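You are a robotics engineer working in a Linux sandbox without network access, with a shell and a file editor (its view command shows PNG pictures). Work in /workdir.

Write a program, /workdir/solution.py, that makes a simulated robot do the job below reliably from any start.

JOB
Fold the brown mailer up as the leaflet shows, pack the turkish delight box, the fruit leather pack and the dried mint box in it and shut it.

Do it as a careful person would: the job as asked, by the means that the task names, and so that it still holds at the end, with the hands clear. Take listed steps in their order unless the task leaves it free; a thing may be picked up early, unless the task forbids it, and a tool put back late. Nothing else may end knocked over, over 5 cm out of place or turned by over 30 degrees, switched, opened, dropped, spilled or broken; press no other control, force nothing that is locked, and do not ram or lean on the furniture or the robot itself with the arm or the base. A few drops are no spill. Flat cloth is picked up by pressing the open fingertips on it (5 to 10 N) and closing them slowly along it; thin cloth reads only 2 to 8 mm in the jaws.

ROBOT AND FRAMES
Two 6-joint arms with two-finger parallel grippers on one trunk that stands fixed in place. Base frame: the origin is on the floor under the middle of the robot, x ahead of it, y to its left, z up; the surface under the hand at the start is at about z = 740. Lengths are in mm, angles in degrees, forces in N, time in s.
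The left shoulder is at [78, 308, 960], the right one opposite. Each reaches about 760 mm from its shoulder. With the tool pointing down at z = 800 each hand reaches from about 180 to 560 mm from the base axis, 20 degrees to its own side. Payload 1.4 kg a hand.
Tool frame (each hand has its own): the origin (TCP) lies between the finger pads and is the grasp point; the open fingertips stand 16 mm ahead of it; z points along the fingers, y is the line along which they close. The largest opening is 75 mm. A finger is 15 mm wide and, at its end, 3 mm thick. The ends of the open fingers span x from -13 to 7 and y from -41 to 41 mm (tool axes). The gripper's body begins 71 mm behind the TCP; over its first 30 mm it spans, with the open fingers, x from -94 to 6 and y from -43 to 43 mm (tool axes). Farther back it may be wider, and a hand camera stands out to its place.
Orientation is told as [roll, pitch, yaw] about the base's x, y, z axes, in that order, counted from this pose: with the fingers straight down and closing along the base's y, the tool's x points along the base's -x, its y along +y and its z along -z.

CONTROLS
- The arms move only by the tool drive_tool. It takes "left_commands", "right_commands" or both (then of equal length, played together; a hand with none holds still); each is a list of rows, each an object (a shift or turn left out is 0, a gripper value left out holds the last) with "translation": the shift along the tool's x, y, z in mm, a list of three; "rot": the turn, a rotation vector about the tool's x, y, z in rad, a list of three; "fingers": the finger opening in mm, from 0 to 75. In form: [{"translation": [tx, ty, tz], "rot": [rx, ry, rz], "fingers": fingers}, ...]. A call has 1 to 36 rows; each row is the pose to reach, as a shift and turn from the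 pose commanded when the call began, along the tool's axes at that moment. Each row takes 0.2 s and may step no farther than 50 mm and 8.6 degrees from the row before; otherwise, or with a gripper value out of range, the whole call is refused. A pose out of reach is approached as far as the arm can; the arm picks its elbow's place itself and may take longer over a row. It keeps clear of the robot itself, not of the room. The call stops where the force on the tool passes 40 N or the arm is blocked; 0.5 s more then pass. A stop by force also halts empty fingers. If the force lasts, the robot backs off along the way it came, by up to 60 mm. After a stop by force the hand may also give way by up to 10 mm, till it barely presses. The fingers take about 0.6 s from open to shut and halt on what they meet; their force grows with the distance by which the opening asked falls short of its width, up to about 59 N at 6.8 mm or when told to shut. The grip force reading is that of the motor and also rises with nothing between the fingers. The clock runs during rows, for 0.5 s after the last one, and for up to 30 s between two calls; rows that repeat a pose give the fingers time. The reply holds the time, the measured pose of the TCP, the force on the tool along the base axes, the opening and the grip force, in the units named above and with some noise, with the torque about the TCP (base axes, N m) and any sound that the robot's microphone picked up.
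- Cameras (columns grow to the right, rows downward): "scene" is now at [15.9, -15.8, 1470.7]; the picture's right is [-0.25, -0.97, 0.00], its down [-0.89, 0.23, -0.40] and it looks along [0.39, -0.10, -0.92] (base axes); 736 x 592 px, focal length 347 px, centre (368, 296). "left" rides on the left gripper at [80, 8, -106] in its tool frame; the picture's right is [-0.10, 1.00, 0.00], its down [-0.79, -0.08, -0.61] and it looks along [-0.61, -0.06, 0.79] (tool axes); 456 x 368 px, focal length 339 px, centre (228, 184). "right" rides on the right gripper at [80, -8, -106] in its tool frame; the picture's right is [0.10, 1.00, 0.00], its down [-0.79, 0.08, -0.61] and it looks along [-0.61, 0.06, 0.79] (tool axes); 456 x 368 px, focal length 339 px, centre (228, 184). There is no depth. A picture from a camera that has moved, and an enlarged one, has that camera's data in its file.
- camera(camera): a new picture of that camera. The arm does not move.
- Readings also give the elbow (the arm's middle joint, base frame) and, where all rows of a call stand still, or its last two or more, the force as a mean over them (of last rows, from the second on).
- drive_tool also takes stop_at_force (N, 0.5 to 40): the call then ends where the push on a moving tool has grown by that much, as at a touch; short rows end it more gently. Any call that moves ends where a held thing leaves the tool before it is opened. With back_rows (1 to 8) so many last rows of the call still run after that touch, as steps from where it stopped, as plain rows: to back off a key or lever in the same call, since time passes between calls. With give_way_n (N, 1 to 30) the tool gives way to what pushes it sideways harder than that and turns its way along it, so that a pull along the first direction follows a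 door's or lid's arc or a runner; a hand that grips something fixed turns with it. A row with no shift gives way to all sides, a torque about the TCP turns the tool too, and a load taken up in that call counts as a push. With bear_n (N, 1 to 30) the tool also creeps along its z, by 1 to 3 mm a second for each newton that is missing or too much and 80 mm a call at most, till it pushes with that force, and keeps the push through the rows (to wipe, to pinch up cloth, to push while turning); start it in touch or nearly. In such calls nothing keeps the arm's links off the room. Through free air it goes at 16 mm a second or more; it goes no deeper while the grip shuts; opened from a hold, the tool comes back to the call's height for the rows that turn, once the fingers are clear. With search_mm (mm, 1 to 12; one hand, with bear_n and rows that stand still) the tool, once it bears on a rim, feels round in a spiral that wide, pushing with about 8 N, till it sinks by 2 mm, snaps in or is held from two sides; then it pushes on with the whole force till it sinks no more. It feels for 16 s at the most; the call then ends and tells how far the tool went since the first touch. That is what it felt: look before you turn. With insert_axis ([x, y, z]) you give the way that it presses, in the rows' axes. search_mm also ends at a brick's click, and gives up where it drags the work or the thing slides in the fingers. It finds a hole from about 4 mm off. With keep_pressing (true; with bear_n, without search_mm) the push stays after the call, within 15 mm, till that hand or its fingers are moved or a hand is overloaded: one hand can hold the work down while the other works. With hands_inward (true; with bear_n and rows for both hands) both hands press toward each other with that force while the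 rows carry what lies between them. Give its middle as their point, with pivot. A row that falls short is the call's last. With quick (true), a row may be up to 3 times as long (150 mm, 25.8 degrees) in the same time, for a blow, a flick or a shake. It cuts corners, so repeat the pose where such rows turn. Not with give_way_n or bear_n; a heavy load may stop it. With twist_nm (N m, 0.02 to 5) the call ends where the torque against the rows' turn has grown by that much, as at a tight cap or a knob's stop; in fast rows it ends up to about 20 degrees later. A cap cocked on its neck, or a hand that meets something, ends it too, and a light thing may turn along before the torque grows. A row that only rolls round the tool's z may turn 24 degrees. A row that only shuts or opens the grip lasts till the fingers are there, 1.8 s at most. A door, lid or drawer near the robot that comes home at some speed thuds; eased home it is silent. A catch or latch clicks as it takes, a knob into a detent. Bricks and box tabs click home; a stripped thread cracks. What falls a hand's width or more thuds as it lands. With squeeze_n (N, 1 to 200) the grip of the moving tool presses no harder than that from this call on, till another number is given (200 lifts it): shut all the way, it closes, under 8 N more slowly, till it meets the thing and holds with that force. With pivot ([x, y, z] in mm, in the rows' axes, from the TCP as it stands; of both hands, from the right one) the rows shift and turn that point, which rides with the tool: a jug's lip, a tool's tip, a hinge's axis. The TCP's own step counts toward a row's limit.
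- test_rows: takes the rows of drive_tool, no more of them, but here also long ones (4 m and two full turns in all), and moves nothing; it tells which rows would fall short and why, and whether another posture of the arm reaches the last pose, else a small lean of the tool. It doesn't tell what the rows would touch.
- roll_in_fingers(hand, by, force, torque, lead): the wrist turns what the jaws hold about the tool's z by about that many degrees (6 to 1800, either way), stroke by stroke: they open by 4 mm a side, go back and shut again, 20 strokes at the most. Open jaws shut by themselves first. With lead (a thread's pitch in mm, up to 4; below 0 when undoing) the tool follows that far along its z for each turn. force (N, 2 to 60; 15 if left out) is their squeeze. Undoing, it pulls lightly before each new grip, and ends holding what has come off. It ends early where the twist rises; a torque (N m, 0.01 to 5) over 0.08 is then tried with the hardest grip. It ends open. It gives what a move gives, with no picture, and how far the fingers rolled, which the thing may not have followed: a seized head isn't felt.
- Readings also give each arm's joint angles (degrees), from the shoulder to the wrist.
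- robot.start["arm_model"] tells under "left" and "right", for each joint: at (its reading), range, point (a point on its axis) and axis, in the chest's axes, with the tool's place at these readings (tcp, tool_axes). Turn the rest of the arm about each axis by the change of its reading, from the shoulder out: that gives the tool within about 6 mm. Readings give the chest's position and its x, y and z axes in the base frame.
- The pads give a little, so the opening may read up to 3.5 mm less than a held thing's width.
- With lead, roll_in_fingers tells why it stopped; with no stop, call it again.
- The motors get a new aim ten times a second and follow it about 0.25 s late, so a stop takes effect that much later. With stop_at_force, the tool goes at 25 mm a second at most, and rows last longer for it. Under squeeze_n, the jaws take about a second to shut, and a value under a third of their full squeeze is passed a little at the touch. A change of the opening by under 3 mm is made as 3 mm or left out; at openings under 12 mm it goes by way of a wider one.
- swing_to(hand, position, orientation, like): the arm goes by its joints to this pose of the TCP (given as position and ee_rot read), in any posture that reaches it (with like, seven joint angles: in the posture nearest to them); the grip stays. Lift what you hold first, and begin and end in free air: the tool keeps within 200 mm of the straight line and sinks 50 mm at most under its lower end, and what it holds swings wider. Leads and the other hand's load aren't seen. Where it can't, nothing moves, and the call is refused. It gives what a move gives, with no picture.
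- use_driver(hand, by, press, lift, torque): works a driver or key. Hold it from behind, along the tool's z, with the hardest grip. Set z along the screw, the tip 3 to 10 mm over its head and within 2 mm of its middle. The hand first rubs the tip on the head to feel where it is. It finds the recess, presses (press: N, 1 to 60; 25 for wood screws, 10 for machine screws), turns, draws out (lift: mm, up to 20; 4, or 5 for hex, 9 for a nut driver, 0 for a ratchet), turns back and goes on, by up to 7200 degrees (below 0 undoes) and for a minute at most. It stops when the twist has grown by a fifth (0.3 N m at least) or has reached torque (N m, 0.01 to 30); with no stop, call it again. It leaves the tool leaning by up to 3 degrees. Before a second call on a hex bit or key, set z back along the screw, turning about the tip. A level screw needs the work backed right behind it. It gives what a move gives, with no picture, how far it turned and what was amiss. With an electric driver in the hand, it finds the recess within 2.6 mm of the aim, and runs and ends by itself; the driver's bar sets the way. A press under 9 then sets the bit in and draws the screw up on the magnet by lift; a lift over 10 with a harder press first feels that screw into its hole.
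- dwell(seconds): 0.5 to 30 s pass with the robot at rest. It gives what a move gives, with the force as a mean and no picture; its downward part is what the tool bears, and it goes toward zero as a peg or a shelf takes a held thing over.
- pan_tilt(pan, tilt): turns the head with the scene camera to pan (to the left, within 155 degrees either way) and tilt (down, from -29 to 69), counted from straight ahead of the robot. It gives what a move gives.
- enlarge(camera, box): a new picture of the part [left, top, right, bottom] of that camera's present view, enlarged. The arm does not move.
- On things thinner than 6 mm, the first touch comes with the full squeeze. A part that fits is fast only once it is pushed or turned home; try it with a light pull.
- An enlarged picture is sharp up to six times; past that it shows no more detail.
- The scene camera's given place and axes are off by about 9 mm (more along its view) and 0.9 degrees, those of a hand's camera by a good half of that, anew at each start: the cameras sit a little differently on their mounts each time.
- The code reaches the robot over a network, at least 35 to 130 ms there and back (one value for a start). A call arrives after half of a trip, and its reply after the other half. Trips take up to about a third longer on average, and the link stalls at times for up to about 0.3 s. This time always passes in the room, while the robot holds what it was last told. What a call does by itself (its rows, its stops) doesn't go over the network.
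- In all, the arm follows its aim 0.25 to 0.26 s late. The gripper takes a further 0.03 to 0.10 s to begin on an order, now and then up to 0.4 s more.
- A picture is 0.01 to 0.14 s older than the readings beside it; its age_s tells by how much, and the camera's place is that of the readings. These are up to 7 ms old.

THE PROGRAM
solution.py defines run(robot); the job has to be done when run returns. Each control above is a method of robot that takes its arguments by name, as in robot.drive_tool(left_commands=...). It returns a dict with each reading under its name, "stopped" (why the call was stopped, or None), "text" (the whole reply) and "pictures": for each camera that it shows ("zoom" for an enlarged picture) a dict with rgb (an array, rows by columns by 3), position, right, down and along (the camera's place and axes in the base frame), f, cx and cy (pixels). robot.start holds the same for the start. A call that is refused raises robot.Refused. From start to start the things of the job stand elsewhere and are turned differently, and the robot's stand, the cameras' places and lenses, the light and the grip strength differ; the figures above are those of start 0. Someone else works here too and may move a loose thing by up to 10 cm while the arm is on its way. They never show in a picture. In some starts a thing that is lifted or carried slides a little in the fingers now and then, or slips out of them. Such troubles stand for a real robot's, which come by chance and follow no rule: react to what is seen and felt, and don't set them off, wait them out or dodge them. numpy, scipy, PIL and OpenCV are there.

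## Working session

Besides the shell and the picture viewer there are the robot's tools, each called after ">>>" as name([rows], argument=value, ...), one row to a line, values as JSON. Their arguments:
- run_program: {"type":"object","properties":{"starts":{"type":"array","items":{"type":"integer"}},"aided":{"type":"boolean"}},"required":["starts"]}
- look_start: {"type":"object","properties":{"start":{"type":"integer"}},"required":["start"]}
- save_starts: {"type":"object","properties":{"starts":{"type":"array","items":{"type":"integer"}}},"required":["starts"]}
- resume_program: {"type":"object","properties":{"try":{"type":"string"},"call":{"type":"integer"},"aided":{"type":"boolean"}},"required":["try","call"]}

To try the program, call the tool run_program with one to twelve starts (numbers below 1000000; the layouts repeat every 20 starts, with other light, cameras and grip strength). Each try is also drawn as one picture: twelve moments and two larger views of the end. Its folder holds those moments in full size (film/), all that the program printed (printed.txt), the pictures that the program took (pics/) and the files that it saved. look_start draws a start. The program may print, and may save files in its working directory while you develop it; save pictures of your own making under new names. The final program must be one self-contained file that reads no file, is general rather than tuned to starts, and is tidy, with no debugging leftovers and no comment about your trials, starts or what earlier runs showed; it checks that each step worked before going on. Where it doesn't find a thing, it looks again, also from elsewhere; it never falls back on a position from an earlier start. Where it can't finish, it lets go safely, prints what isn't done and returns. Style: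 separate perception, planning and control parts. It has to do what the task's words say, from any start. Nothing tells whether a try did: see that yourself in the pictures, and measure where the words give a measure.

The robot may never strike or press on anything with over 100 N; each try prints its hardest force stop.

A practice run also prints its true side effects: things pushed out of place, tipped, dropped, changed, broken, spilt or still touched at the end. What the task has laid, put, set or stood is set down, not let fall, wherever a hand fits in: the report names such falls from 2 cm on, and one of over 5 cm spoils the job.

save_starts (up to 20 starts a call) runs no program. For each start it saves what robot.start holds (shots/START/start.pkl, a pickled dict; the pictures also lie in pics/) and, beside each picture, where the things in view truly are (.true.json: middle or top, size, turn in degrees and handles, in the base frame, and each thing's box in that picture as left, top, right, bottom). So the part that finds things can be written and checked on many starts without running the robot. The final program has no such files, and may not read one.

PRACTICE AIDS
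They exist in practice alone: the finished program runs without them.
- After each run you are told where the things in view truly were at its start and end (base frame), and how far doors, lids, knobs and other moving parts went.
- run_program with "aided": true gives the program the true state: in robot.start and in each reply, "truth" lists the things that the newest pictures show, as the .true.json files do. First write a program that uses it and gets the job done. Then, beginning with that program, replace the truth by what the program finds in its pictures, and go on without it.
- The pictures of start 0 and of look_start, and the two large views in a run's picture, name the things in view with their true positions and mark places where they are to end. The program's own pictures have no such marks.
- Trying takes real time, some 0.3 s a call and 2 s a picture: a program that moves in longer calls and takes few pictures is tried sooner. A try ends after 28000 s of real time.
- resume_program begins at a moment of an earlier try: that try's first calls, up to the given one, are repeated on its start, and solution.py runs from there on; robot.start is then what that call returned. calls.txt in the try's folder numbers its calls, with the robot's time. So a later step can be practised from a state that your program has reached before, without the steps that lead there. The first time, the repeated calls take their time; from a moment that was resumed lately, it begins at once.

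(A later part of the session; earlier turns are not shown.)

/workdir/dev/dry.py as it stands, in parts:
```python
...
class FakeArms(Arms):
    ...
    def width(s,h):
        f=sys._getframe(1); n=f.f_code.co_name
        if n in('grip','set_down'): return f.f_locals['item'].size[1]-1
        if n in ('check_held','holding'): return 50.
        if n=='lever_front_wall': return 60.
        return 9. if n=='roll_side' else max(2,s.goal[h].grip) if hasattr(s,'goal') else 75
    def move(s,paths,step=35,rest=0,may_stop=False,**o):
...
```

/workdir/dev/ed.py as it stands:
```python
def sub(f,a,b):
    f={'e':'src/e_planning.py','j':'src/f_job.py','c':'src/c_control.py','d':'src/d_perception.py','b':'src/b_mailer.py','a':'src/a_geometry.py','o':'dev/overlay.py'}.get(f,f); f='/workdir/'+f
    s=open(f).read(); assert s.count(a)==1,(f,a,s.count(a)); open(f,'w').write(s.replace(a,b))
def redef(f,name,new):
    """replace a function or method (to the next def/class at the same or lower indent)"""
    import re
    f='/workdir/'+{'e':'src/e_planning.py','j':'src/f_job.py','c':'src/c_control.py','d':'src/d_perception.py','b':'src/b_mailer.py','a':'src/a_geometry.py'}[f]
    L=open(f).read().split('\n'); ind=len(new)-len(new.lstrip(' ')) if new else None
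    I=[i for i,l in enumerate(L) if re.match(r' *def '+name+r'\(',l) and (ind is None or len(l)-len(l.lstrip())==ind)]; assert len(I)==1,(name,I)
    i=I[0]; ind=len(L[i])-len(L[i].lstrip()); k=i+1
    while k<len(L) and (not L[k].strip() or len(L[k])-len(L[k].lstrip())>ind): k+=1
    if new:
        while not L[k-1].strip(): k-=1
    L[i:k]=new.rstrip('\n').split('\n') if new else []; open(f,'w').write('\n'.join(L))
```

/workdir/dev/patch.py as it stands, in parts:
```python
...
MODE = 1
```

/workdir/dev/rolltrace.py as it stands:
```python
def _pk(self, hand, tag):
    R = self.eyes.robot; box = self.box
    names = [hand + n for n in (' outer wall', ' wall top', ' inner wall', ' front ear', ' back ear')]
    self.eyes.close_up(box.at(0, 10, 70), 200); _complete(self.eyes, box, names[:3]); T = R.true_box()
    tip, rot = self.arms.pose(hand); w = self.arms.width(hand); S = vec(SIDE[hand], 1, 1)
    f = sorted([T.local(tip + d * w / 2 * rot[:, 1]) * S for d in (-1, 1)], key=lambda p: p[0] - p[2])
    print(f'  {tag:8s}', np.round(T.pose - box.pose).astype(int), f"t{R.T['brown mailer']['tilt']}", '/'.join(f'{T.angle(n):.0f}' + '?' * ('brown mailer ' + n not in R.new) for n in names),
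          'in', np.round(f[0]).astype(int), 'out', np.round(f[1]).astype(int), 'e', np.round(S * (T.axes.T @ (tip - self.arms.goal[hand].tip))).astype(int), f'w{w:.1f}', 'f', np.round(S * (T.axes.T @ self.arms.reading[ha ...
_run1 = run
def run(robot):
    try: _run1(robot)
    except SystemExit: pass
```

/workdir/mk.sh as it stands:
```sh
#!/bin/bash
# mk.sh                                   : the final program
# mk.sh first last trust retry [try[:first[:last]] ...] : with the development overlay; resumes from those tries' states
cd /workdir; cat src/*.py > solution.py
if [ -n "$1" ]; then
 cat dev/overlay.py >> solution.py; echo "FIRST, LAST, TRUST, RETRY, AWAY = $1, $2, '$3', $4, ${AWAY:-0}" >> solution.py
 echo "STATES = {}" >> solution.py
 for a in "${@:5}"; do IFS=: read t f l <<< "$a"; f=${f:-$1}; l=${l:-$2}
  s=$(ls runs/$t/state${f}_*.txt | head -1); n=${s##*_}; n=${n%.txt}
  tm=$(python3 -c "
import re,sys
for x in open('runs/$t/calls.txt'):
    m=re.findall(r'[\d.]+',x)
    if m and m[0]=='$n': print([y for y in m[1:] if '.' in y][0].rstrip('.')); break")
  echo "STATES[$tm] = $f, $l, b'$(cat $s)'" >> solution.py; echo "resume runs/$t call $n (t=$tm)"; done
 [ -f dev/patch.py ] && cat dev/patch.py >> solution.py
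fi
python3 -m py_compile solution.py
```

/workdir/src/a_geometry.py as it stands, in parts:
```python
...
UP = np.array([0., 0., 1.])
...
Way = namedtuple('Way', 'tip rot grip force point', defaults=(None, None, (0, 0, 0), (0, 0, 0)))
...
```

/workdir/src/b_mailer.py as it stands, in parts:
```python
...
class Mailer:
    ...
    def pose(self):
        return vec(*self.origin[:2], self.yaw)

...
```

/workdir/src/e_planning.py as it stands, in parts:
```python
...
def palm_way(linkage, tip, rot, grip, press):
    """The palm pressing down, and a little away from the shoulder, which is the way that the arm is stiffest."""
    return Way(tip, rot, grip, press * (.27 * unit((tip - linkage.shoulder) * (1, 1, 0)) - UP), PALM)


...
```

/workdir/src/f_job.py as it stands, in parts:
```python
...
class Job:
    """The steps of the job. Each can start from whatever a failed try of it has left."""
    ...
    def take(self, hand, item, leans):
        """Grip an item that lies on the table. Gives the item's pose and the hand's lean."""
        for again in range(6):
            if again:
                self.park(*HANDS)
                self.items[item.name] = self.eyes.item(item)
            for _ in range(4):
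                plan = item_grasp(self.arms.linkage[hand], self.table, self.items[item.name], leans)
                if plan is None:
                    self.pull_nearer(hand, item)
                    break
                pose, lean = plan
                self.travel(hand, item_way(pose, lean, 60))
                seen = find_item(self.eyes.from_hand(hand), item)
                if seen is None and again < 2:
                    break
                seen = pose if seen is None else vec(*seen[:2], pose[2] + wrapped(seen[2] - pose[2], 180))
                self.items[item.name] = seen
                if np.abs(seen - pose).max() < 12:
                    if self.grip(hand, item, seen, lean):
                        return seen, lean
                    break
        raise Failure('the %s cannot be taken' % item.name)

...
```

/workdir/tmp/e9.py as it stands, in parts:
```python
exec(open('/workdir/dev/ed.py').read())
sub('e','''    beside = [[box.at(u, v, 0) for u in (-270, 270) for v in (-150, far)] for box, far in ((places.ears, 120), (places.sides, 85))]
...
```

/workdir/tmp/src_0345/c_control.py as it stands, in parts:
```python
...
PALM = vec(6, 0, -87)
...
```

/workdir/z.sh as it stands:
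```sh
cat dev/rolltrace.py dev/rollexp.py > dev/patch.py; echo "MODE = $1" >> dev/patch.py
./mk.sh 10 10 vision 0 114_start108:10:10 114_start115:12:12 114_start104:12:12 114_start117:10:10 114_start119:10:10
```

>>> resume_program(try="runs/114_start115", call=381, aided=true)

```text
start 115: the program crashed; ended at 1113 s after 63 calls; force stops 1, the hardest at 41 N; side effects: parcel front is still touched; picture: runs/125_start115/film.png
truly, at the start (base frame, mm): brown mailer middle [336.0, -293.0, 741.0], turned -75.0 degrees; turkish delight box middle [534.0, 57.0, 751.0], turned 174.0 degrees; brown mailer inside top [340.0, -292.0, 743.0], turned -75.0 degrees; fruit leather pack middle [450.0, -56.0, 749.0], turned -95.0 degrees; dried mint box middle [333.0, 87.0, 749.0], turned -4.0 degrees; brown mailer left outer wall middle [304.0, -171.0, 741.0], turned to -0.0 degrees (shut 90.0, open 0.0); brown mailer left front ear middle [222.0, -205.0, 741.0], turned to -0.0 degrees (shut 90.0, open 0.0); brown mailer left wall top middle [295.0, -137.0, 741.0], turned to 0.0 degrees (shut 90.0, open 0.0); brown mailer front wall middle [251.0, -316.0, 741.0], turned to 0.0 degrees (shut 90.0, open 0.0); brown mailer left back ear middle [391.0, -160.0, 741.0], turned to 0.0 degrees (shut 90.0, open 0.0); brown mailer back wall middle [423.0, -270.0, 741.0], turned to -0.0 degrees (shut 90.0, open 0.0); brown mailer left inner wall middle [286.0, -103.0, 741.0], turned to 0.0 degrees (shut 90.0, open 0.0); brown mailer left lid wing middle [480.0, -145.0, 741.0], turned to 0.0 degrees (shut 90.0, open 0.0); brown mailer right outer wall middle [369.0, -415.0, 741.0], turned to -0.0 degrees (shut 90.0, open 0.0); brown mailer lid middle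 [507.0, -248.0, 741.0], turned to -0.0 degrees (shut 90.0, open 0.0); brown mailer right front ear middle [281.0, -427.0, 741.0], turned to -0.0 degrees (shut 90.0, open 0.0)
truly, at the end (base frame, mm): brown mailer middle [370.0, 18.0, 742.0], turned -87.0 degrees; turkish delight box middle [319.0, 416.0, 751.0], turned 120.0 degrees; brown mailer inside top [374.0, 18.0, 743.0], turned -87.0 degrees; fruit leather pack middle [507.0, 374.0, 749.0], turned -90.0 degrees; dried mint box middle [404.0, 406.0, 749.0], turned -90.0 degrees; brown mailer front wall middle [313.0, 15.0, 774.0], turned to 89.2 degrees (shut 90.0, open 0.0); brown mailer right wall top middle [374.0, -72.0, 808.0], turned to 80.8 degrees (shut 90.0, open 0.0); brown mailer right inner wall middle [374.0, -69.0, 776.0], turned to 98.5 degrees (shut 90.0, open 0.0); brown mailer right outer wall middle [375.0, -76.0, 775.0], turned to 89.6 degrees (shut 90.0, open 0.0); brown mailer right back ear middle [406.0, -71.0, 774.0], turned to 89.5 degrees (shut 90.0, open 0.0); brown mailer back wall middle [426.0, 21.0, 775.0], turned to 89.3 degrees (shut 90.0, open 0.0); brown mailer right lid wing middle [433.0, -85.0, 862.0], turned to 0.9 degrees (shut 90.0, open 0.0); brown mailer lid middle [428.0, 21.0, 862.0], turned to -1.3 degrees (shut 90.0, open 0.0); brown mailer left front ear middle [333.0, 106.0, 773.0], turned to 89.5 degrees (shut 90.0, open 0.0); brown mailer left inner wall middle [365.0, 104.0, 775.0], turned to 92.6 degrees (shut 90.0, open 0.0); brown mailer left wall top middle [365.0, 108.0, 807.0], turned to 86.8 degrees (shut 90.0, open 0.0)
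truly, parts that move: brown mailer left outer wall turns from 90 (shut) to 0 (open) degrees: -0 at the start, -0 to 90.5 on the way, 89.6 at the end; brown mailer left front ear turns from 90 (shut) to 0 (open) degrees: -0 at the start, -0 to 90 on the way, 89.5 at the end; brown mailer left wall top turns from 90 (shut) to 0 (open) degrees: 0 at the start, 0 to 87.9 on the way, 86.8 at the end; brown mailer front wall turns from 90 (shut) to 0 (open) degrees: 0 at the start, 0 to 89.8 on the way, 89.2 at the end; brown mailer left back ear turns from 90 (shut) to 0 (open) degrees: 0 at the start, 0 to 90 on the way, 89.5 at the end; brown mailer back wall turns from 90 (shut) to 0 (open) degrees: -0 at the start, -0 to 89.3 on the way, 89.3 at the end; brown mailer left inner wall turns from 90 (shut) to 0 (open) degrees: 0 at the start, 0 to 122.5 on the way, 92.6 at the end; brown mailer left lid wing turns from 90 (shut) to 0 (open) degrees: 0 at the start, 0 to 1 on the way, 1 at the end
] e [ 1 -2 -4] w11.9 f [ 3 -8 32] 0
  dwell    [ 5 -1  0] t0 90/70/107/90/90 in [87 18 20] out [98 18 20] e [ 1 -2 -4] w11.7 f [ 2 -8 29] 0
  end      [ 5 -1  0] t0 90/70/107/90/90 in [84 20 25] out [95 20 25] e [-3  3  5] w11.4 f [-2 -4  9] 0
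  begin    [ 5 -1  0] t0 90/70/107/90/90 in [84 20 25] out [95 20 25] e [-3  3  5] w11.4 f [-2 -4  9] 0
  wait     [ 5 -1  0] t0 90/62/118/90/90 in [86 23 30] out [95 23 30] e [-2  0  0] w8.4 f [ 0 -8 15] 0
  wait     [ 5 -1  0] t0 90/62/118/90/90 in [88 24 30] out [97 24 30] e [2 1 0] w8.4 f [ 2 -8 22] 0
  wait     [ 6 -1  0] t0 90/62/118/90/90 in [89 21 27] out [97 21 27] e [ 0 -2 -3] w8.4 f [  1 -11  26] 0
  wait     [ 6 -1  0] t0 90/62/118/90/90 in [92 21 25] out [100  21  25] e [ 3  0 -2] w8.4 f [  2 -11  29] 0
  wait     [ 6 -1  0] t0 90/62/117/90/90 in [91 21 24] out [99 21 24] e [-1  0  0] w8.6 f [  1 -14  33] 0
   STOP 419 press_home:1852<press_home:2172 stopped in row 3 (left hand): the force on the tool passed its limit at 41 N (the readings are from after the 
  wait     [9 0 0] t0 90/62/118/90/90 in [87 24 32] out [95 24 32] e [0 0 0] w8.4 f [ 0 -1  0] 0
  end      [9 0 0] t0 90/62/118/90/90 in [87 24 32] out [95 24 32] e [0 0 0] w8.4 f [-1 -2  1] 0
  begin    [ 9 -1  0] t0 90/62/118/90/90 in [88 24 32] out [96 24 32] e [0 0 0] w8.4 f [-1 -2  1] 0
  wait     [6 0 0] t0 90/68/112/90/90 in [85 24 24] out [95 24 24] e [-1  1 -2] w9.2 f [ 0 -4 10] 0
    433 heard: click, click
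  wait     [ 7 -1  0] t0 90/87/93/90/90 in [87 23 22] out [96 23 21] e [ 1  0 -3] w9.5 f [ 1 -7 26] 2
  end      [9 0 0] t0 90/88/92/90/90 in [85 24 24] out [94 24 24] e [-1  3  2] w9.5 f [-1 -3  0] 2
  [443] lock_side:1904 [374.9  -1.6 -87.5] t0 lid=-1 tuck=0? low=89? rwt=81 riw=98 err [-0.   0.5 -0.1] lid+1 tuck+0 low+0
Traceback (most recent call last):
  File "solution.py", line 2157, in run
    try: _run1(robot)
         ~~~~~^^^^^^^
  File "solution.py", line 2131, in run
    open(f'state{i + 1}_{R.n}.txt', 'wb').write(base64.b64encode(zlib.compress(pickle.dumps((_enc(job), R.n, R.frame, R.T)))))
                                                                               ~~~~~~~~~~~~^^^^^^^^^^^^^^^^^^^^^^^^^^^^^^^^
_pickle.PicklingError: Can't pickle <class '<run_path>.Arms'>: import of module '<run_path>' failed
```

```bash
cd /workdir; head -12 runs/125_start115/printed.txt | cut -c1-160; cat > /tmp/e.py <<'EOF'
exec(open('dev/ed.py').read())
redef('j','press_home','''    def press_home(self, hand, squeezed, clicks):
        """Press a rolled side down ever harder with the palm. The fingers, barely touching, keep its tabs over their slots."""
        linkage, rot, grip = self.arms.linkage[hand], squeezed.rot, squeezed.grip + 1
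        self.arms.move({hand: [squeezed._replace(grip=grip + 5)]}, step=8, rest=3)
        self.arms.move({hand: [squeezed._replace(grip=grip)]}, rest=4)
        self.arms.move({hand: [Way(squeezed.tip - 7 * UP, rot, grip, -8 * UP, PALM)]}, step=5, rest=2)
        for press, seconds in ((20, .5), (28, 2), (33, 6), (35, 10), (37, 10), (40, 10)):
            self.arms.move({hand: [palm_way(linkage, self.arms.pose(hand)[0], rot, grip, press)]}, step=10, rest=2, may_stop=True)
            self.arms.wait(seconds)
            if self.arms.clicks >= clicks:
                break
        self.arms.move({hand: [palm_way(linkage, *self.arms.pose(hand), grip, 0)]}, step=30, may_stop=True)
''')
sub('j','''        tip, rot = self.arms.pose(hand)
        for _ in range(3):
            if 6 < self.arms.width(hand) < 13 and self.arms.clicks < clicks:
                self.press_home(hand, tip, rot, clicks)
''','''        squeezed = Way(*self.arms.pose(hand), self.arms.width(hand))
        for _ in range(3):
            if 6 < squeezed.grip < 13 and self.arms.clicks < clicks:
                self.press_home(hand, squeezed, clicks)
''')
sub('dev/rolltrace.py',"f'w{w:.1f}',","f'w{w:.1f}', 'g', self.arms.reading[hand + '_gripper_force'],")
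EOF
python3 /tmp/e.py
cat > dev/rollexp.py <<'EOF'
_ph = Job.press_home; _n = [0]
def press_home(self, hand, sq, clicks):
    A = self.arms; linkage = A.linkage[hand]; tip, rot = sq.tip, sq.rot
    _pk(self, hand, 'begin')
    if not _n[0] and MODE:
        A.move({hand: [Way(tip, rot, 15), Way(tip - 7 * UP, rot, 15, -8 * UP, PALM)]}, step=5, rest=2)
        for p, g in ((22, 15), (22, 9), (33, 9)):
            A.move({hand: [palm_way(linkage, A.pose(hand)[0], rot, g, p)]}, step=10, rest=8, may_stop=True); _pk(self, hand, f'{p},{g}')
        A.wait(10); _pk(self, hand, 'dwell')
        A.move({hand: [palm_way(linkage, *A.pose(hand), 9, 0)]}, step=30, may_stop=True)
    else:
        w = A.wait
        def wait(s): w(s); _pk(self, hand, 'wait')
        A.wait = wait; _ph(self, hand, sq, clicks); del A.wait
    _n[0] += 1
    if A.clicks >= clicks: raise SystemExit
Job.press_home = press_home
EOF
bash z.sh 1 >/dev/null
```

```text
12 lock the left side t=981
  [384] lock_side:1890 [365.9  -2.5 -86.5] t0 lid=-1 tuck=3? low=47? liw=36 rwt=81 riw=98 err [ 0.3  1.  -1. ] lid-0 tuck+0 low+0
  begin    [ 5 -1  0] t1 90/57/122/90/90 in [85 18 28] out [93 18 27] e [-2 -9 -6] w8.1 f [-2 -2 -3] 0
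  22,15    [ 5 -1  0] t0 90/69/104/90/90 in [82 18 24] out [96 18 24] e [-1 -1 -1] w14.5 f [-1 -5 15] 0
  22,0     [ 5 -1  0] t0 90/69/108/90/90 in [85 19 24] out [97 19 24] e [2 1 0] w11.9 f [ 4 -5 23] 0
  33,0     [ 5 -1  0] t0 90/70/107/90/90 in [87 17 20] out [98 17 20] e [ 1 -2 -4] w11.9 f [ 3 -8 32] 0
  dwell    [ 5 -1  0] t0 90/70/107/90/90 in [87 18 20] out [98 18 20] e [ 1 -2 -4] w11.7 f [ 2 -8 29] 0
  end      [ 5 -1  0] t0 90/70/107/90/90 in [84 20 25] out [95 20 25] e [-3  3  5] w11.4 f [-2 -4  9] 0
  begin    [ 5 -1  0] t0 90/70/107/90/90 in [84 20 25] out [95 20 25] e [-3  3  5] w11.4 f [-2 -4  9] 0
  wait     [ 5 -1  0] t0 90/62/118/90/90 in [86 23 30] out [95 23 30] e [-2  0  0] w8.4 f [ 0 -8 15] 0
  wait     [ 5 -1  0] t0 90/62/118/90/90 in [88 24 30] out [97 24 30] e [2 1 0] w8.4 f [ 2 -8 22] 0
  wait     [ 6 -1  0] t0 90/62/118/90/90 in [89 21 27] out [97 21 27] e [ 0 -2 -3] w8.4 f [  1 -11  26] 0
```

>>> resume_program(try="runs/114_start115", call=381, aided=true)

```text
start 115: the program ran to its end; ended at 1033 s after 25 calls; force stops 0; side effects: parcel front is still touched; parcel left side is still touched; parcel left inner is still touched; parcel left roll is still touched; picture: runs/126_start115/film.png
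truly, at the start (base frame, mm): brown mailer middle [336.0, -293.0, 741.0], turned -75.0 degrees; turkish delight box middle [534.0, 57.0, 751.0], turned 174.0 degrees; brown mailer inside top [340.0, -292.0, 743.0], turned -75.0 degrees; fruit leather pack middle [450.0, -56.0, 749.0], turned -95.0 degrees; dried mint box middle [333.0, 87.0, 749.0], turned -4.0 degrees; brown mailer left outer wall middle [304.0, -171.0, 741.0], turned to -0.0 degrees (shut 90.0, open 0.0); brown mailer left front ear middle [222.0, -205.0, 741.0], turned to -0.0 degrees (shut 90.0, open 0.0); brown mailer left wall top middle [295.0, -137.0, 741.0], turned to 0.0 degrees (shut 90.0, open 0.0); brown mailer front wall middle [251.0, -316.0, 741.0], turned to 0.0 degrees (shut 90.0, open 0.0); brown mailer left back ear middle [391.0, -160.0, 741.0], turned to 0.0 degrees (shut 90.0, open 0.0); brown mailer back wall middle [423.0, -270.0, 741.0], turned to -0.0 degrees (shut 90.0, open 0.0); brown mailer left inner wall middle [286.0, -103.0, 741.0], turned to 0.0 degrees (shut 90.0, open 0.0); brown mailer left lid wing middle [480.0, -145.0, 741.0], turned to 0.0 degrees (shut 90.0, open 0.0); brown mailer right outer wall middle [369.0, -415.0, 741.0], turned to -0.0 degrees (shut 90.0, open 0.0); brown mailer lid middle [507.0, -248.0, 741.0], turned to -0.0 degrees (shut 90.0, open 0.0); brown mailer right front ear middle [281.0, -427.0, 741.0], turned to -0.0 degrees (shut 90.0, open 0.0)
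truly, at the end (base frame, mm): brown mailer middle [366.0, 17.0, 741.0], turned -87.0 degrees; turkish delight box middle [319.0, 416.0, 751.0], turned 120.0 degrees; brown mailer inside top [370.0, 17.0, 743.0], turned -87.0 degrees; fruit leather pack middle [507.0, 374.0, 749.0], turned -90.0 degrees; brown mailer left outer wall middle [361.0, 110.0, 774.0], turned to 89.7 degrees (shut 90.0, open 0.0); brown mailer left inner wall middle [362.0, 104.0, 776.0], turned to 100.0 degrees (shut 90.0, open 0.0); brown mailer left wall top middle [361.0, 107.0, 807.0], turned to 80.3 degrees (shut 90.0, open 0.0); brown mailer left front ear middle [330.0, 105.0, 773.0], turned to 89.5 degrees (shut 90.0, open 0.0); brown mailer front wall middle [309.0, 14.0, 774.0], turned to 89.4 degrees (shut 90.0, open 0.0); brown mailer right wall top middle [370.0, -73.0, 807.0], turned to 80.8 degrees (shut 90.0, open 0.0); brown mailer right inner wall middle [370.0, -69.0, 776.0], turned to 98.5 degrees (shut 90.0, open 0.0); brown mailer right outer wall middle [370.0, -77.0, 774.0], turned to 89.6 degrees (shut 90.0, open 0.0); brown mailer right back ear middle [402.0, -72.0, 773.0], turned to 89.5 degrees (shut 90.0, open 0.0); brown mailer back wall middle [423.0, 20.0, 774.0], turned to 89.2 degrees (shut 90.0, open 0.0); brown mailer left lid wing middle [420.0, 126.0, 862.0], turned to 1.0 degrees (shut 90.0, open 0.0); brown mailer lid middle [425.0, 20.0, 861.0], turned to -1.3 degrees (shut 90.0, open 0.0)
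truly, parts that move: brown mailer left outer wall turns from 90 (shut) to 0 (open) degrees: -0 at the start, -0 to 90.4 on the way, 89.7 at the end; brown mailer left front ear turns from 90 (shut) to 0 (open) degrees: -0 at the start, -0 to 90 on the way, 89.5 at the end; brown mailer left wall top turns from 90 (shut) to 0 (open) degrees: 0 at the start, 0 to 80.3 on the way, 80.3 at the end; brown mailer front wall turns from 90 (shut) to 0 (open) degrees: 0 at the start, 0 to 89.8 on the way, 89.4 at the end; brown mailer left back ear turns from 90 (shut) to 0 (open) degrees: 0 at the start, 0 to 90 on the way, 89.5 at the end; brown mailer back wall turns from 90 (shut) to 0 (open) degrees: -0 at the start, -0 to 89.2 on the way, 89.2 at the end; brown mailer left inner wall turns from 90 (shut) to 0 (open) degrees: 0 at the start, 0 to 122 on the way, 100 at the end; brown mailer left lid wing turns from 90 (shut) to 0 (open) degrees: 0 at the start, 0 to 1 on the way, 1 at the end
12 lock the left side t=981
  [384] lock_side:1890 [365.9  -2.5 -86.5] t0 lid=-1 tuck=3? low=47? liw=36 rwt=81 riw=98 err [ 0.3  0.9 -1. ] lid-0 tuck+0 low+0
  begin    [ 5 -2 -1] t1 90/57/122/90/90 in [86 18 27] out [94 18 27] e [-2 -8 -6] w8.4 g 43.8 f [-2 -1 -2] 0
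  22,15    [ 4 -1  0] t0 90/70/105/90/90 in [82 20 24] out [96 21 24] e [-1 -1  0] w13.2 g 0.2 f [-1 -7 20] 0
  22,9     [ 4 -1  0] t0 90/69/109/90/90 in [86 21 23] out [96 21 23] e [2 1 0] w10.6 g 10.7 f [ 4 -5 22] 0
  33,9     [ 5 -1  0] t0 90/70/109/90/90 in [87 18 20] out [97 18 20] e [ 1 -2 -4] w10.1 g 9.6 f [ 2 -9 31] 0
  dwell    [ 5 -1  0] t0 90/69/109/90/90 in [87 18 20] out [97 18 20] e [ 1 -2 -4] w9.9 g 7.7 f [ 1 -9 28] 0
  begin    [ 5 -1  0] t0 90/69/111/90/90 in [85 21 24] out [94 21 24] e [-3  3  5] w9.2 g 3.3 f [-2 -4  8] 0
    403 heard: click, click
  wait     [ 5 -1  0] t0 90/80/100/90/90 in [86 23 22] out [95 23 22] e [-2  0 -1] w9.5 g 1.5 f [ 0 -7 17] 2
```

```bash
cd /workdir; bash z.sh 0 >/dev/null; grep -n "def press_home" -A30 src/f_job.py | cut -c1-170
```

```text
548:    def press_home(self, hand, squeezed, clicks):
549-        """Press a rolled side down ever harder with the palm. The fingers, barely touching, keep its tabs over their slots."""
550-        linkage, rot, grip = self.arms.linkage[hand], squeezed.rot, squeezed.grip + 1
551-        self.arms.move({hand: [squeezed._replace(grip=grip + 5)]}, step=8, rest=3)
552-        self.arms.move({hand: [squeezed._replace(grip=grip)]}, rest=4)
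553-        self.arms.move({hand: [Way(squeezed.tip - 7 * UP, rot, grip, -8 * UP, PALM)]}, step=5, rest=2)
554-        for press, seconds in ((20, .5), (28, 2), (33, 6), (35, 10), (37, 10), (40, 10)):
555-            self.arms.move({hand: [palm_way(linkage, self.arms.pose(hand)[0], rot, grip, press)]}, step=10, rest=2, may_stop=True)
556-            self.arms.wait(seconds)
557-            if self.arms.clicks >= clicks:
558-                break
559-        self.arms.move({hand: [palm_way(linkage, *self.arms.pose(hand), grip, 0)]}, step=30, may_stop=True)
560-
561-    def roll_side(self, hand, clicks):
562-        """Roll a creased side over the ears, and press it home until so many clicks have been heard in all."""
563-        near, rise, squeeze = roll_ways(self.box, hand)
564-        self.travel(hand, *near, squeeze_n=200)
565-        self.arms.move({hand: rise}, step=12)
566-        self.arms.move({hand: squeeze}, step=8, rest=8)
567-        squeezed = Way(*self.arms.pose(hand), self.arms.width(hand))
568-        for _ in range(3):
569-            if 6 < squeezed.grip < 13 and self.arms.clicks < clicks:
570-                self.press_home(hand, squeezed, clicks)
571-        self.release(hand, max(24, self.arms.width(hand) + 14), 55 * UP)
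572-        self.arms.move({hand: [self.box.way((SIDE[hand] * 100, 0, 115), upright(self.box, hand, 15, 25))]})
573-        self.withdraw(hand)
574-
575-    def lock_side(self, hand):
576-        """Roll a side until both its tabs have clicked home. The other hand holds the back wall up, or else the mailer down."""
577-        other, outer = OTHER[hand], hand + ' outer wall'
578-        first = self.box.angle(other + ' wall top') < 70
```

>>> resume_program(try="runs/114_start119", call=302, aided=true)

```text
start 119: the program ran to its end; ended at 902 s after 68 calls; force stops 0; side effects: parcel left back ear is still touched; parcel right side is still touched; parcel right inner is still touched; parcel right roll is still touched; picture: runs/127_start119/film.png
truly, at the start (base frame, mm): brown mailer middle [280.0, -77.0, 741.0], turned -86.0 degrees; turkish delight box middle [512.0, 194.0, 751.0], turned 132.0 degrees; brown mailer inside top [284.0, -76.0, 743.0], turned -86.0 degrees; fruit leather pack middle [415.0, 312.0, 749.0], turned -57.0 degrees; dried mint box middle [253.0, 246.0, 749.0], turned 36.0 degrees; brown mailer front wall middle [191.0, -82.0, 741.0], turned to 0.0 degrees (shut 90.0, open 0.0); brown mailer left outer wall middle [272.0, 49.0, 741.0], turned to -0.0 degrees (shut 90.0, open 0.0); brown mailer back wall middle [369.0, -71.0, 741.0], turned to -0.0 degrees (shut 90.0, open 0.0); brown mailer left front ear middle [185.0, 32.0, 741.0], turned to -0.0 degrees (shut 90.0, open 0.0); brown mailer left inner wall middle [267.0, 120.0, 741.0], turned to 0.0 degrees (shut 90.0, open 0.0); brown mailer left back ear middle [360.0, 44.0, 741.0], turned to 0.0 degrees (shut 90.0, open 0.0); brown mailer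 left wall top middle [269.0, 85.0, 741.0], turned to 0.0 degrees (shut 90.0, open 0.0); brown mailer right outer wall middle [288.0, -202.0, 741.0], turned to -0.0 degrees (shut 90.0, open 0.0); brown mailer right front ear middle [200.0, -197.0, 741.0], turned to -0.0 degrees (shut 90.0, open 0.0); brown mailer right back ear middle [375.0, -185.0, 741.0], turned to 0.0 degrees (shut 90.0, open 0.0); brown mailer lid middle [456.0, -65.0, 741.0], turned to -0.0 degrees (shut 90.0, open 0.0)
truly, at the end (base frame, mm): brown mailer middle [380.0, 4.0, 742.0], turned -87.0 degrees; brown mailer inside top [384.0, 4.0, 743.0], turned -87.0 degrees; brown mailer right outer wall middle [384.0, -89.0, 774.0], turned to 90.1 degrees (shut 90.0, open 0.0); brown mailer right inner wall middle [384.0, -83.0, 775.0], turned to 92.7 degrees (shut 90.0, open 0.0); brown mailer right back ear middle [419.0, -85.0, 775.0], turned to 89.6 degrees (shut 90.0, open 0.0); brown mailer right wall top middle [384.0, -86.0, 807.0], turned to 87.8 degrees (shut 90.0, open 0.0); brown mailer right front ear middle [351.0, -88.0, 774.0], turned to 89.6 degrees (shut 90.0, open 0.0); brown mailer left front ear middle [341.0, 100.0, 774.0], turned to 70.2 degrees (shut 90.0, open 0.0); brown mailer left outer wall middle [374.0, 130.0, 742.0], turned to 0.0 degrees (shut 90.0, open 0.0); brown mailer left lid wing middle [444.0, 113.0, 861.0], turned to 1.0 degrees (shut 90.0, open 0.0); brown mailer left wall top middle [372.0, 165.0, 742.0], turned to 0.1 degrees (shut 90.0, open 0.0); brown mailer back wall middle [440.0, 7.0, 774.0], turned to 83.9 degrees (shut 90.0, open 0.0); brown mailer right lid wing middle [454.0, -99.0, 861.0], turned to 1.3 degrees (shut 90.0, open 0.0);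 brown mailer front wall middle [322.0, 1.0, 774.0], turned to 87.8 degrees (shut 90.0, open 0.0); brown mailer left inner wall middle [370.0, 201.0, 742.0], turned to -0.0 degrees (shut 90.0, open 0.0); brown mailer lid middle [449.0, 7.0, 861.0], turned to -0.1 degrees (shut 90.0, open 0.0)
truly, parts that move: brown mailer front wall turns from 90 (shut) to 0 (open) degrees: 0 at the start, 0 to 87.8 on the way, 87.8 at the end; brown mailer left outer wall turns from 90 (shut) to 0 (open) degrees: -0 at the start, -0 to 0.8 on the way, 0 at the end; brown mailer back wall turns from 90 (shut) to 0 (open) degrees: -0 at the start, -0 to 83.9 on the way, 83.9 at the end; brown mailer left front ear turns from 90 (shut) to 0 (open) degrees: -0 at the start, -0 to 70.2 on the way, 70.2 at the end; brown mailer left inner wall turns from 90 (shut) to 0 (open) degrees: 0 at the start, 0 to 0 on the way, -0 at the end; brown mailer left back ear turns from 90 (shut) to 0 (open) degrees: 0 at the start, 0 to 91.5 on the way, 90.3 at the end; brown mailer left wall top turns from 90 (shut) to 0 (open) degrees: 0 at the start, 0 to 0.1 on the way, 0.1 at the end; brown mailer right outer wall turns from 90 (shut) to 0 (open) degrees: -0 at the start, -0 to 90.5 on the way, 90.1 at the end
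10 lock the right side t=734
  [305] unhold:1473<raise_back_wall:1825 [316.9 -47.6 -93.1] t0 F=84 lfe=70 err [-1.3  1.9 -0. ] F-0
  [307] pin:1477<raise_back_wall:1826 [316.9 -47.6 -93.1] t0 lfe=70 err [-1.3  1.9 -0. ] 
  [322] tow:1494<raise_back_wall:1840 [347.5 -22.2 -88.1] t0 B=59 lfe=70 err [-0.8  1.7  0. ] 
  [324] tow:1494<raise_back_wall:1840 [369.2  -0.8 -88.1] t0 B=58 lfe=70 err [-0.3  2.7 -0.1] 
  [330] lock_side:1890 [376.1   6.3 -88.1] t0 lid=-0 tuck=5? lfe=70 row=43? err [-0.8  0.6 -0.5] lid-1 tuck+0 row+0
  begin    [3 0 2] t0 90/56/123/90/90 in [89 18 27] out [97 18 27] e [ 2 -9 -6] w8.2 g 52.3 f [ 0 -1 -1] 0
   STOP 336 press_home:1849<press_home:2172 stopped in row 3 (right hand): the held thing left the tool; the commanded pose is now the measured one
  wait     [3 0 3] t0 90/58/122/90/90 in [90 15 26] out [98 15 26] e [0 0 0] w8.2 g 52.3 f [ 3 -6 14] 0
  wait     [3 0 3] t0 90/58/121/90/90 in [91 15 25] out [99 15 26] e [ 1  0 -1] w8.2 g 52.5 f [ 2 -4 20] 0
  wait     [3 0 3] t0 90/58/121/90/90 in [90 14 24] out [98 14 24] e [-1 -1 -2] w8.2 g 52.0 f [  2 -10  26] 0
  wait     [4 0 3] t0 90/59/120/90/90 in [92 13 20] out [101  12  20] e [ 2 -1 -4] w8.3 g 53.2 f [  4 -10  29] 0
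  wait     [4 0 3] t0 90/59/120/90/90 in [91 12 20] out [100  12  20] e [-1 -1  0] w8.3 g 53.1 f [  3 -14  32] 0
  wait     [4 0 3] t0 90/60/120/90/90 in [93 13 20] out [101  13  20] e [1 1 0] w8.3 g 52.8 f [  4 -12  32] 0
  begin    [4 0 3] t0 90/60/120/90/90 in [90 18 27] out [99 18 27] e [-2  5  7] w8.3 g 53.2 f [ 2 -6  8] 0
  wait     [3 0 3] t0 90/79/101/90/90 in [89 15 17] out [99 15 17] e [ 0  0 -1] w9.5 g 1.9 f [ 0 -6 20] 0
    367 heard: click, click
  wait     [3 0 3] t0 90/88/93/90/90 in [90 15 16] out [99 15 16] e [ 1  0 -1] w9.7 g 1.0 f [ 2 -7 27] 2
```

```bash
cd /workdir; grep -nE "^ *33[4-9]|^ *34[01]" runs/127_start119/calls.txt | cut -c1-330
```

```text
334:334 823.9 s enlarge
335:335 825.6 s drive_tool
336:336 827.4 s drive_tool
337:337 828.6 s swing_to
338:338 829.4 s swing_to
339:339 830.4 s drive_tool
340:340 832.3 s drive_tool
341:341 834.3 s drive_tool
```

```bash
cd /workdir; cat > /tmp/e.py <<'EOF'
exec(open('dev/ed.py').read())
sub('j','''        self.arms.move({hand: [squeezed._replace(grip=grip + 5)]}, step=8, rest=3)
        self.arms.move({hand: [squeezed._replace(grip=grip)]}, rest=4)
''','''        for opening in (grip + 6, grip):
            self.arms.move({hand: [squeezed._replace(grip=opening)]}, step=15, rest=6)
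        if self.arms.reading[hand + '_gripper_force'] > 30:
            return
''')
sub('j','''        for _ in range(3):
            if 6 < squeezed.grip''','''        for _ in range(4):
            if 6 < squeezed.grip''')
EOF
python3 /tmp/e.py; rm dev/patch.py; sed -n '/def survey/,/def lift_front_wall/p' src/f_job.py; sed -n '/^def room_for/,$p' src/e_planning.py
```

```text
    def survey(self):
        self.park(*HANDS)
        self.box = self.eyes.level_head(self.eyes.blank())
        self.items = {item.name: self.eyes.item(item) for item in ITEMS}
        view = self.eyes.head
        self.table = Table(view, footprint(self.box) + [view.at_height(view.project(corners), TABLE) for corners in self.others(None)])
        self.places = work_places(self.table)

    def clear_table(self):
        """Move the items that lie where the blank will be folded."""
        busy, moved = busy_area(self.table, self.box, self.places), []
        for _ in range(2 * len(ITEMS) + 1):
            self.items = {item.name: self.eyes.item(item) for item in ITEMS}
            in_the_way = [item for item in ITEMS if sample(busy, cells(block(item, self.items[item.name]))).min() < (0 if item.name in moved else 15) + 1]
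            if not in_the_way:
                return
            item, places = next_aside(self.arms.linkage, self.table, busy, self.items, in_the_way)
            hand = hand_for(self.items[item.name])
            with self.holding(hand, item, places) as lean:
                self.travel(hand, item_way(places[lean], lean, 55, 0))
                self.set_down(hand, item, item_way(places[lean], lean, 4, 0))
            self.arms.move({hand: [item_way(places[lean], lean, 90, None)]})
            self.park(hand)
            moved.append(item.name)
        raise Failure('some things are still in the way')

    def pack(self, item):
        """Lay an item into the box, on top of those before it."""
        hand, floor = hand_for(self.items[item.name]), CARD + sum(other.size[2] for other in self.packed)

        def is_inside():
            pose = find_item(self.eyes.close_up(self.box.at(0, 10, 90), 250), item, TABLE + floor)
            return pose is not None and (np.abs(self.box.local((*pose[:2], TABLE))[:2]) < (75, 50)).all()

        def way(u, v, z, grip=0):
            rot = item_way((0, 0, self.box.yaw + 90 - 90 * SIDE[hand]), lean).rot
            return self.box.way((u * SIDE[hand], v, z), turn(self.box.axes[:, 0], 12) @ rot, grip)
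        self.unhold()
        if self.look().distance(self.places.lid) > 45:
            self.hold('right', self.places.lid)
            self.unhold()
        if not is_inside():
            with self.holding(hand, item, PACKING_LEANS) as lean:
                x, y, yaw = self.items[item.name]
                self.travel(hand, item_way((min(x, 560), -SIDE[hand] * max(abs(y), 260), yaw), lean, 70, 0), way(240, -20, 100))
                self.look()
                self.check_held(hand, item)
                self.travel(hand, way(130, -20, 100), way(0, -12, 100))
                self.set_down(hand, item, way(0, 6, floor + 9))
            self.arms.move({hand: [way(0, -15, 115, None), way(240, -20, 120, 75)]}, step=25)
            if not is_inside():
                raise Failure('the %s is not seen in the box' % item.name)
        self.packed.append(item)
        del self.items[item.name]

    # ------------------------------------------------------------ the blank

    def slide_blank(self, tolerance=22):
        goal, linkage = self.places.front, self.arms.linkage
        for _ in range(6):
            self.box = self.box.put(self.eyes.blank().pose)
            if self.box.distance(goal) < tolerance:
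                return
            route = drag_route(self.table, self.box, goal)
            spots = drag_points(linkage, self.table, [self.box] + route)
            if len(spots) == 1:
                route = [self.box.put((*state.pose[:2], self.box.yaw)) for state in route[:len(route) // 2 + 1]]

            def ways(box, height, down=0.):
                return {hand: pressing(linkage[hand], box.at(*spot) + height * UP, down) for hand, spot in spots.items()}
            self.arms.move({hand: self.arms.swing(hand, way) for hand, way in ways(self.box, 50).items()})
            if self.box.distance(self.look()) < 20:
                self.arms.move({hand: [way, way._replace(force=-8 * UP)] for hand, way in ways(self.box, 0).items()}, step=12, rest=1)
                self.arms.move({hand: [pressing(linkage[hand], b.at(*spot), 8, 3 * unit(b.at(*spot) - a.at(*spot)))
                                       for a, b in zip([self.box] + route, route)] for hand, spot in spots.items()}, step=12, rest=2)
                self.arms.catch_up(*spots)
                self.arms.move({hand: [pressing(linkage[hand], self.arms.pose(hand)[0] + height * UP) for height in (0, 70)] for hand in spots}, step=15)
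            self.park(*spots)
        raise Failure('the blank does not follow the fingers')

    def calibrate(self):
        """Learn the arms' errors from how their cameras see the flat blank."""
        self.slide_blank(40)
        self.box = self.eyes.level_head(self.box)
        for hand in HANDS:
            self.eyes.sightings[hand].clear()
            for way in sighting_ways(self.arms.linkage[hand], self.table, self.box):
                self.travel(hand, way)
                self.arms.recalibrate(hand, self.eyes.sight_blank(hand, self.box))
            self.park(hand)
            if len(self.eyes.sightings[hand]) < 5:
                raise Failure('the %s camera does not see the blank well' % hand)
        if self.box.distance(self.look()) > 3:
            raise Failure('the blank was moved meanwhile')

    def lever_front_wall(self, hand):
        """Bend the front wall's edge off the table: one finger pins the base, the other presses on the edge, and the hand rocks.

        Tells whether the edge stayed on the finger to the end."""
        u, away = SIDE[hand] * 25, vec(0, 1, 0)
        self.approach(hand, lambda box: [lever_way(box, hand, (u, -128, z), 1, rock, 75) for z, rock in ((70, 0), (30, -6))])
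        box = self.box

        def outer_finger():
            tip, rot = self.arms.pose(hand)
            return min((box.local(tip + d * self.arms.width(hand) / 2 * rot[:, 1]) for d in (-1, 1)), key=lambda p: p[1])

        def pressed(rock, grip, both=False):
            return lever_way(box, hand, pivot, -1, rock, grip, 2.5 * away - 21 * UP, both)
        self.arms.move({hand: [lever_way(box, hand, (u, -128, 2), 1, -6, 75, force) for force in (0 * UP, -2 * UP)]}, step=6)
        self.arms.move({hand: [lever_way(box, hand, (u, -119, outer_finger()[2]), 1, -6, 75, 1.5 * away - 2 * UP)]}, step=6)
        edge = outer_finger()
        pivot = edge + 75 * away + CARD * UP
        self.arms.move({hand: [lever_way(box, hand, edge, 1, -2, 75, -4 * UP), pressed(-2, 75, True)]}, step=12)
        self.arms.move({hand: [pressed(-2, 50, True)]}, rest=1, squeeze_n=7)
        self.arms.move({hand: [pressed(0, 50), pressed(24, 50)]}, step=15, rest=4, may_stop=True)
        held = self.arms.width(hand) > 56
        self.arms.move({hand: [lever_way(box, hand, pivot + z * UP, -1, rock, 75) for z, rock in ((0, 24), (30, 24), (70, 0))]}, step=20, squeeze_n=200)
        self.box = box.bent({'front wall': .635 * box.angle('front wall') + 9})
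        return held

    def lift_front_wall(self, grasp):
def room_for(table, box):
    """How far the flat blank stays from what stands on the table."""
    return table.free(box.at(0, 0, 0) + RIM_POINT @ box.axes.T)


def work_places(table):
    """Where the mailer is to lie while its front wall, its ears, its sides and its lid are folded.

    It is flat for the first two, and has to leave room for the items beside it."""
    def best(poses, front, flat):
        def merit(box):
            support = table.inside([box.at(u, front, 0) for u in (-70, 70)])
            beside = table.inside(box.at(-300, 160, 0))
            return min(0, support - 15) + flat * (min(0, room_for(table, box) - 12) + min(0, beside - 40) / 2)
        return max((Mailer(*pose) for pose in poses), key=merit)
    return Places(best(FRONT_POSES, -130, True), best(EAR_POSES, -57, True), best(SIDE_POSES, -57, False), Mailer(*LID_POSE))


def busy_area(table, blank, places):
    """For each cell of the table, how far it lies from where the blank and the hands that fold it will be."""
    swept = drag_route(table, blank, places.front) + drag_route(table, places.front, places.ears)
    beside = [[box.at(u, v, 0) for u in (-side, side) for v in (-150, far)]
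              for box, side, far in ((places.ears, 270, 120), (places.sides, 270, 85), (places.lid, 215, 110))]
    return distance_to(covered([outline for box in swept for outline in footprint(box)] + beside))


def reachable(linkage, table, way, margin=6):
    points = hull(way)
    return linkage.margin(way.tip, way.rot) > margin and points[:, 0].min() > TRUNK + 25 and table.free(points) > 5


def without(poses, item):
    return {name: pose for name, pose in poses.items() if name != item.name}


def hand_for(pose):
    return 'left' if pose[1] > -100 else 'right'


def item_way(pose, lean, height=0., grip=75, down=0.):
    """The hand across an item, with its camera toward the item's yaw."""
    along = vec(cos(pose[2]), sin(pose[2]), 0)
    return Way(vec(*pose[:2], TABLE + height), tool_axes(sin(lean) * along - cos(lean) * UP, along), grip, -down * UP)


def item_grasp(linkage, table, pose, leans):
    """The pose and the least of these leans with which an item can be taken, or None."""
    options = [(vec(*pose[:2], pose[2] + flip), lean) for flip in (0, 180) for lean in leans]
    options = [(abs(lean) - .2 * min(30, linkage.margin(*item_way(turned, lean)[:2])), turned, lean) for turned, lean in options
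               if all(reachable(linkage, table, item_way(turned, lean, height)) for height in (0, 70))]
    return min(options, key=lambda option: option[0])[1:] if options else None


def finger_room(item, pose, others):
    """The free gap beside an item where the fingers come down."""
    side = vec(-sin(pose[2]), cos(pose[2]), 0)
    spots = vec(*pose[:2], 0) + np.array([d * side + a * cross(side, UP) for d in (-item.size[1] / 2, item.size[1] / 2) for a in (-22, 0, 22)])
    return min([100.] + [-inside(other[:4], spots).max() for other in others])


def resting_places(linkage, table, busy, others, item):
    """For each lean of the hand, a free place for an item out of the way of the folding, from which it is easy to take again.

    others gives the poses of the other items by name. Those that are packed before this one keep room for the fingers."""
    s, options, places = SIDE[linkage.hand], [], {}
    blocks = [block(other, others[other.name]) for other in ITEMS if other.name in others]
    earlier = [other for other in itertools.takewhile(lambda other: other is not item, ITEMS) if other.name in others]
    for x, y, yaw in itertools.product(range(240, 700, 15), range(150, 540, 15), range(-90, 270, 30)):
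        pose = vec(x, -s * y, -s * yaw)
        corners = block(item, pose)
        clear, edge = sample(busy, cells(corners)).min(), min(table.inside(corners) - 10, table.free(corners))
        if clear > 12 and edge > 5:
            options.append((min(clear, 55) + min(edge, 35) - .03 * np.hypot(x - 400, y - 380) - .02 * abs(yaw - 90), pose, corners))
    for spare, (_, pose, corners) in itertools.product((40, 18), sorted(options, key=lambda option: -option[0])):
        leans = [lean for lean in LEANS if lean not in places and all(reachable(linkage, table, item_way(pose, lean, height), 8) for height in (0, 70))]
        if (leans and not any(overlap(corners[:4], other[:4], spare / 3) for other in blocks) and finger_room(item, pose, blocks) > spare
                and all(finger_room(other, others[other.name], [corners]) > spare for other in earlier)
                and item_grasp(linkage, table, pose, PACKING_LEANS)):
            places.update(dict.fromkeys(leans, pose))
    return places


def next_aside(linkages, table, busy, items, in_the_way):
    """Which item to put aside next, and its places: the one with the fewest, else the nearest, else one that makes room by moving."""
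    def places_for(item, poses):
        return resting_places(linkages[hand_for(items[item.name])], table, busy, without(poses, item), item)

    def rank(option):
        item, places = option
        others = [block(other, items[other.name]) for other in ITEMS if other is not item]
        return 30 * len(places) + items[item.name][0] - 10 * min(25, finger_room(item, items[item.name], others))
    options, stuck = [(item, places_for(item, items)) for item in in_the_way], in_the_way[0]
    making_room = ((item, places_for(item, {**items, stuck.name: wanted})) for item in ITEMS if item is not stuck
                   for wanted in list(places_for(stuck, without(items, item)).values())[::4])
    for item, places in itertools.chain(sorted(options, key=rank), making_room):
        if places:
            return item, places
    raise Failure('there is no room to put the %s aside' % stuck.name)


def pressing(linkage, place, down=0., drag=np.zeros(3)):
    """The shut fingers on a place, with the camera out to the side: leaned toward their own shoulder, but away from the trunk."""
    out = unit((place - linkage.shoulder) * (1, 1, 0))
    away = np.interp(place[0], (TRUNK + 60, TRUNK + 130), (.4, 0))
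    return Way(place, tool_axes(.15 * out - vec(away, 0, 1), 2 * SIDE[linkage.hand] * cross(out, UP) - out), 0, drag - down * UP)


def drag_route(table, box, goal):
    """The states through which the blank slides to its goal, straight or round a corner, keeping off what stands there."""
    routes = [box.towards(goal, 8)] + [box.towards(via, 6) + via.towards(goal, 4) for via in (
        goal.put((x, *goal.pose[1:])) for x in (min(box.pose[0], goal.pose[0]), goal.pose[0] - 50))]
    return max(routes, key=lambda route: min(25, *[room_for(table, state) for state in route[1:]]))


def drag_points(linkages, table, route):
    """Where the hands press on the blank to slide it along a route: both if they can, else the nearer one alone."""
    def awkwardness(hand, place):
        way = pressing(linkages[hand], place)
        try:
            rot = linkages[hand].forward(linkages[hand].solve(way))[1]
        except Failure:
            return np.inf
        return np.linalg.norm(spin_of(rot.T @ way.rot)) + 1000 * (table.inside(place) < 25) + max(0, TRUNK + 70 - hull(way)[:, 0].min())
    spots = [(u, 0, CARD) for u in (-190, -125, -50, 50, 125, 190)] + [(u, v, CARD) for u in (-60, 60) for v in (90, 180)]
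    cost = {(hand, spot): max(awkwardness(hand, state.at(*spot)) for state in route[::2]) for hand in HANDS for spot in spots}
    pairs = [(cost['left', a] + cost['right', b] + .05 * np.linalg.norm(vec(*a) + b - (0, 100, 0)), {'left': a, 'right': b})
             for a in spots for b in spots if min((state.at(*a) - state.at(*b))[1] for state in route) > 225]
    if pairs and min(pair[0] for pair in pairs) < 60:
        return min(pairs, key=lambda pair: pair[0])[1]
    hand = 'right' if route[0].origin[1] < 0 else 'left'
    return {hand: min(spots, key=lambda spot: cost[hand, spot] + .1 * np.hypot(spot[0], spot[1] - 60))}


def sighting_ways(linkage, table, box, count=9):
    """Poses from which a hand's camera sees the flat blank, as unlike in their joint angles as can be."""
    s, options = SIDE[linkage.hand], []
    for tilt, heading, roll in itertools.product((5, 25, 45, 62), range(0, 360, 30), range(0, 360, 30)):
        rot = tool_axes((sin(tilt) * cos(heading), sin(tilt) * sin(heading), -cos(tilt)), (cos(roll), sin(roll), 0))
        sight = rot @ vec(-.61, .06 * s, .79)
        for distance in (270, 330, 390) if sight[2] < -.7 else ():
            way = Way(box.at(s * 20, 40, 0) - distance * sight - rot @ vec(80, -8 * s, -122), rot, 75)
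            points = hull(way)
            if points[:, 2].min() > TABLE + 60 and points[:, 0].min() > TRUNK + 45 and table.free(points) > 40 and reachable(linkage, table, way, 10):
                options.append((linkage.inverse(way.tip, rot) * (2, 2, 1.5, 1, 1, .5), way))
                break
    if not options:
        raise Failure('the %s hand finds no place to look at the mailer from' % linkage.hand)
    chosen = [min(options, key=lambda option: np.linalg.norm(option[0] - np.mean([o[0] for o in options], 0)))]
    while len(chosen) < count:
        chosen.append(max(options, key=lambda option: min(np.linalg.norm(option[0] - c[0]) for c in chosen)))
    tour = [chosen.pop(0)]
    while chosen:
        tour.append(chosen.pop(int(np.argmin([np.linalg.norm(c[0] - tour[-1][0]) for c in chosen]))))
    return [way for _, way in tour]
```

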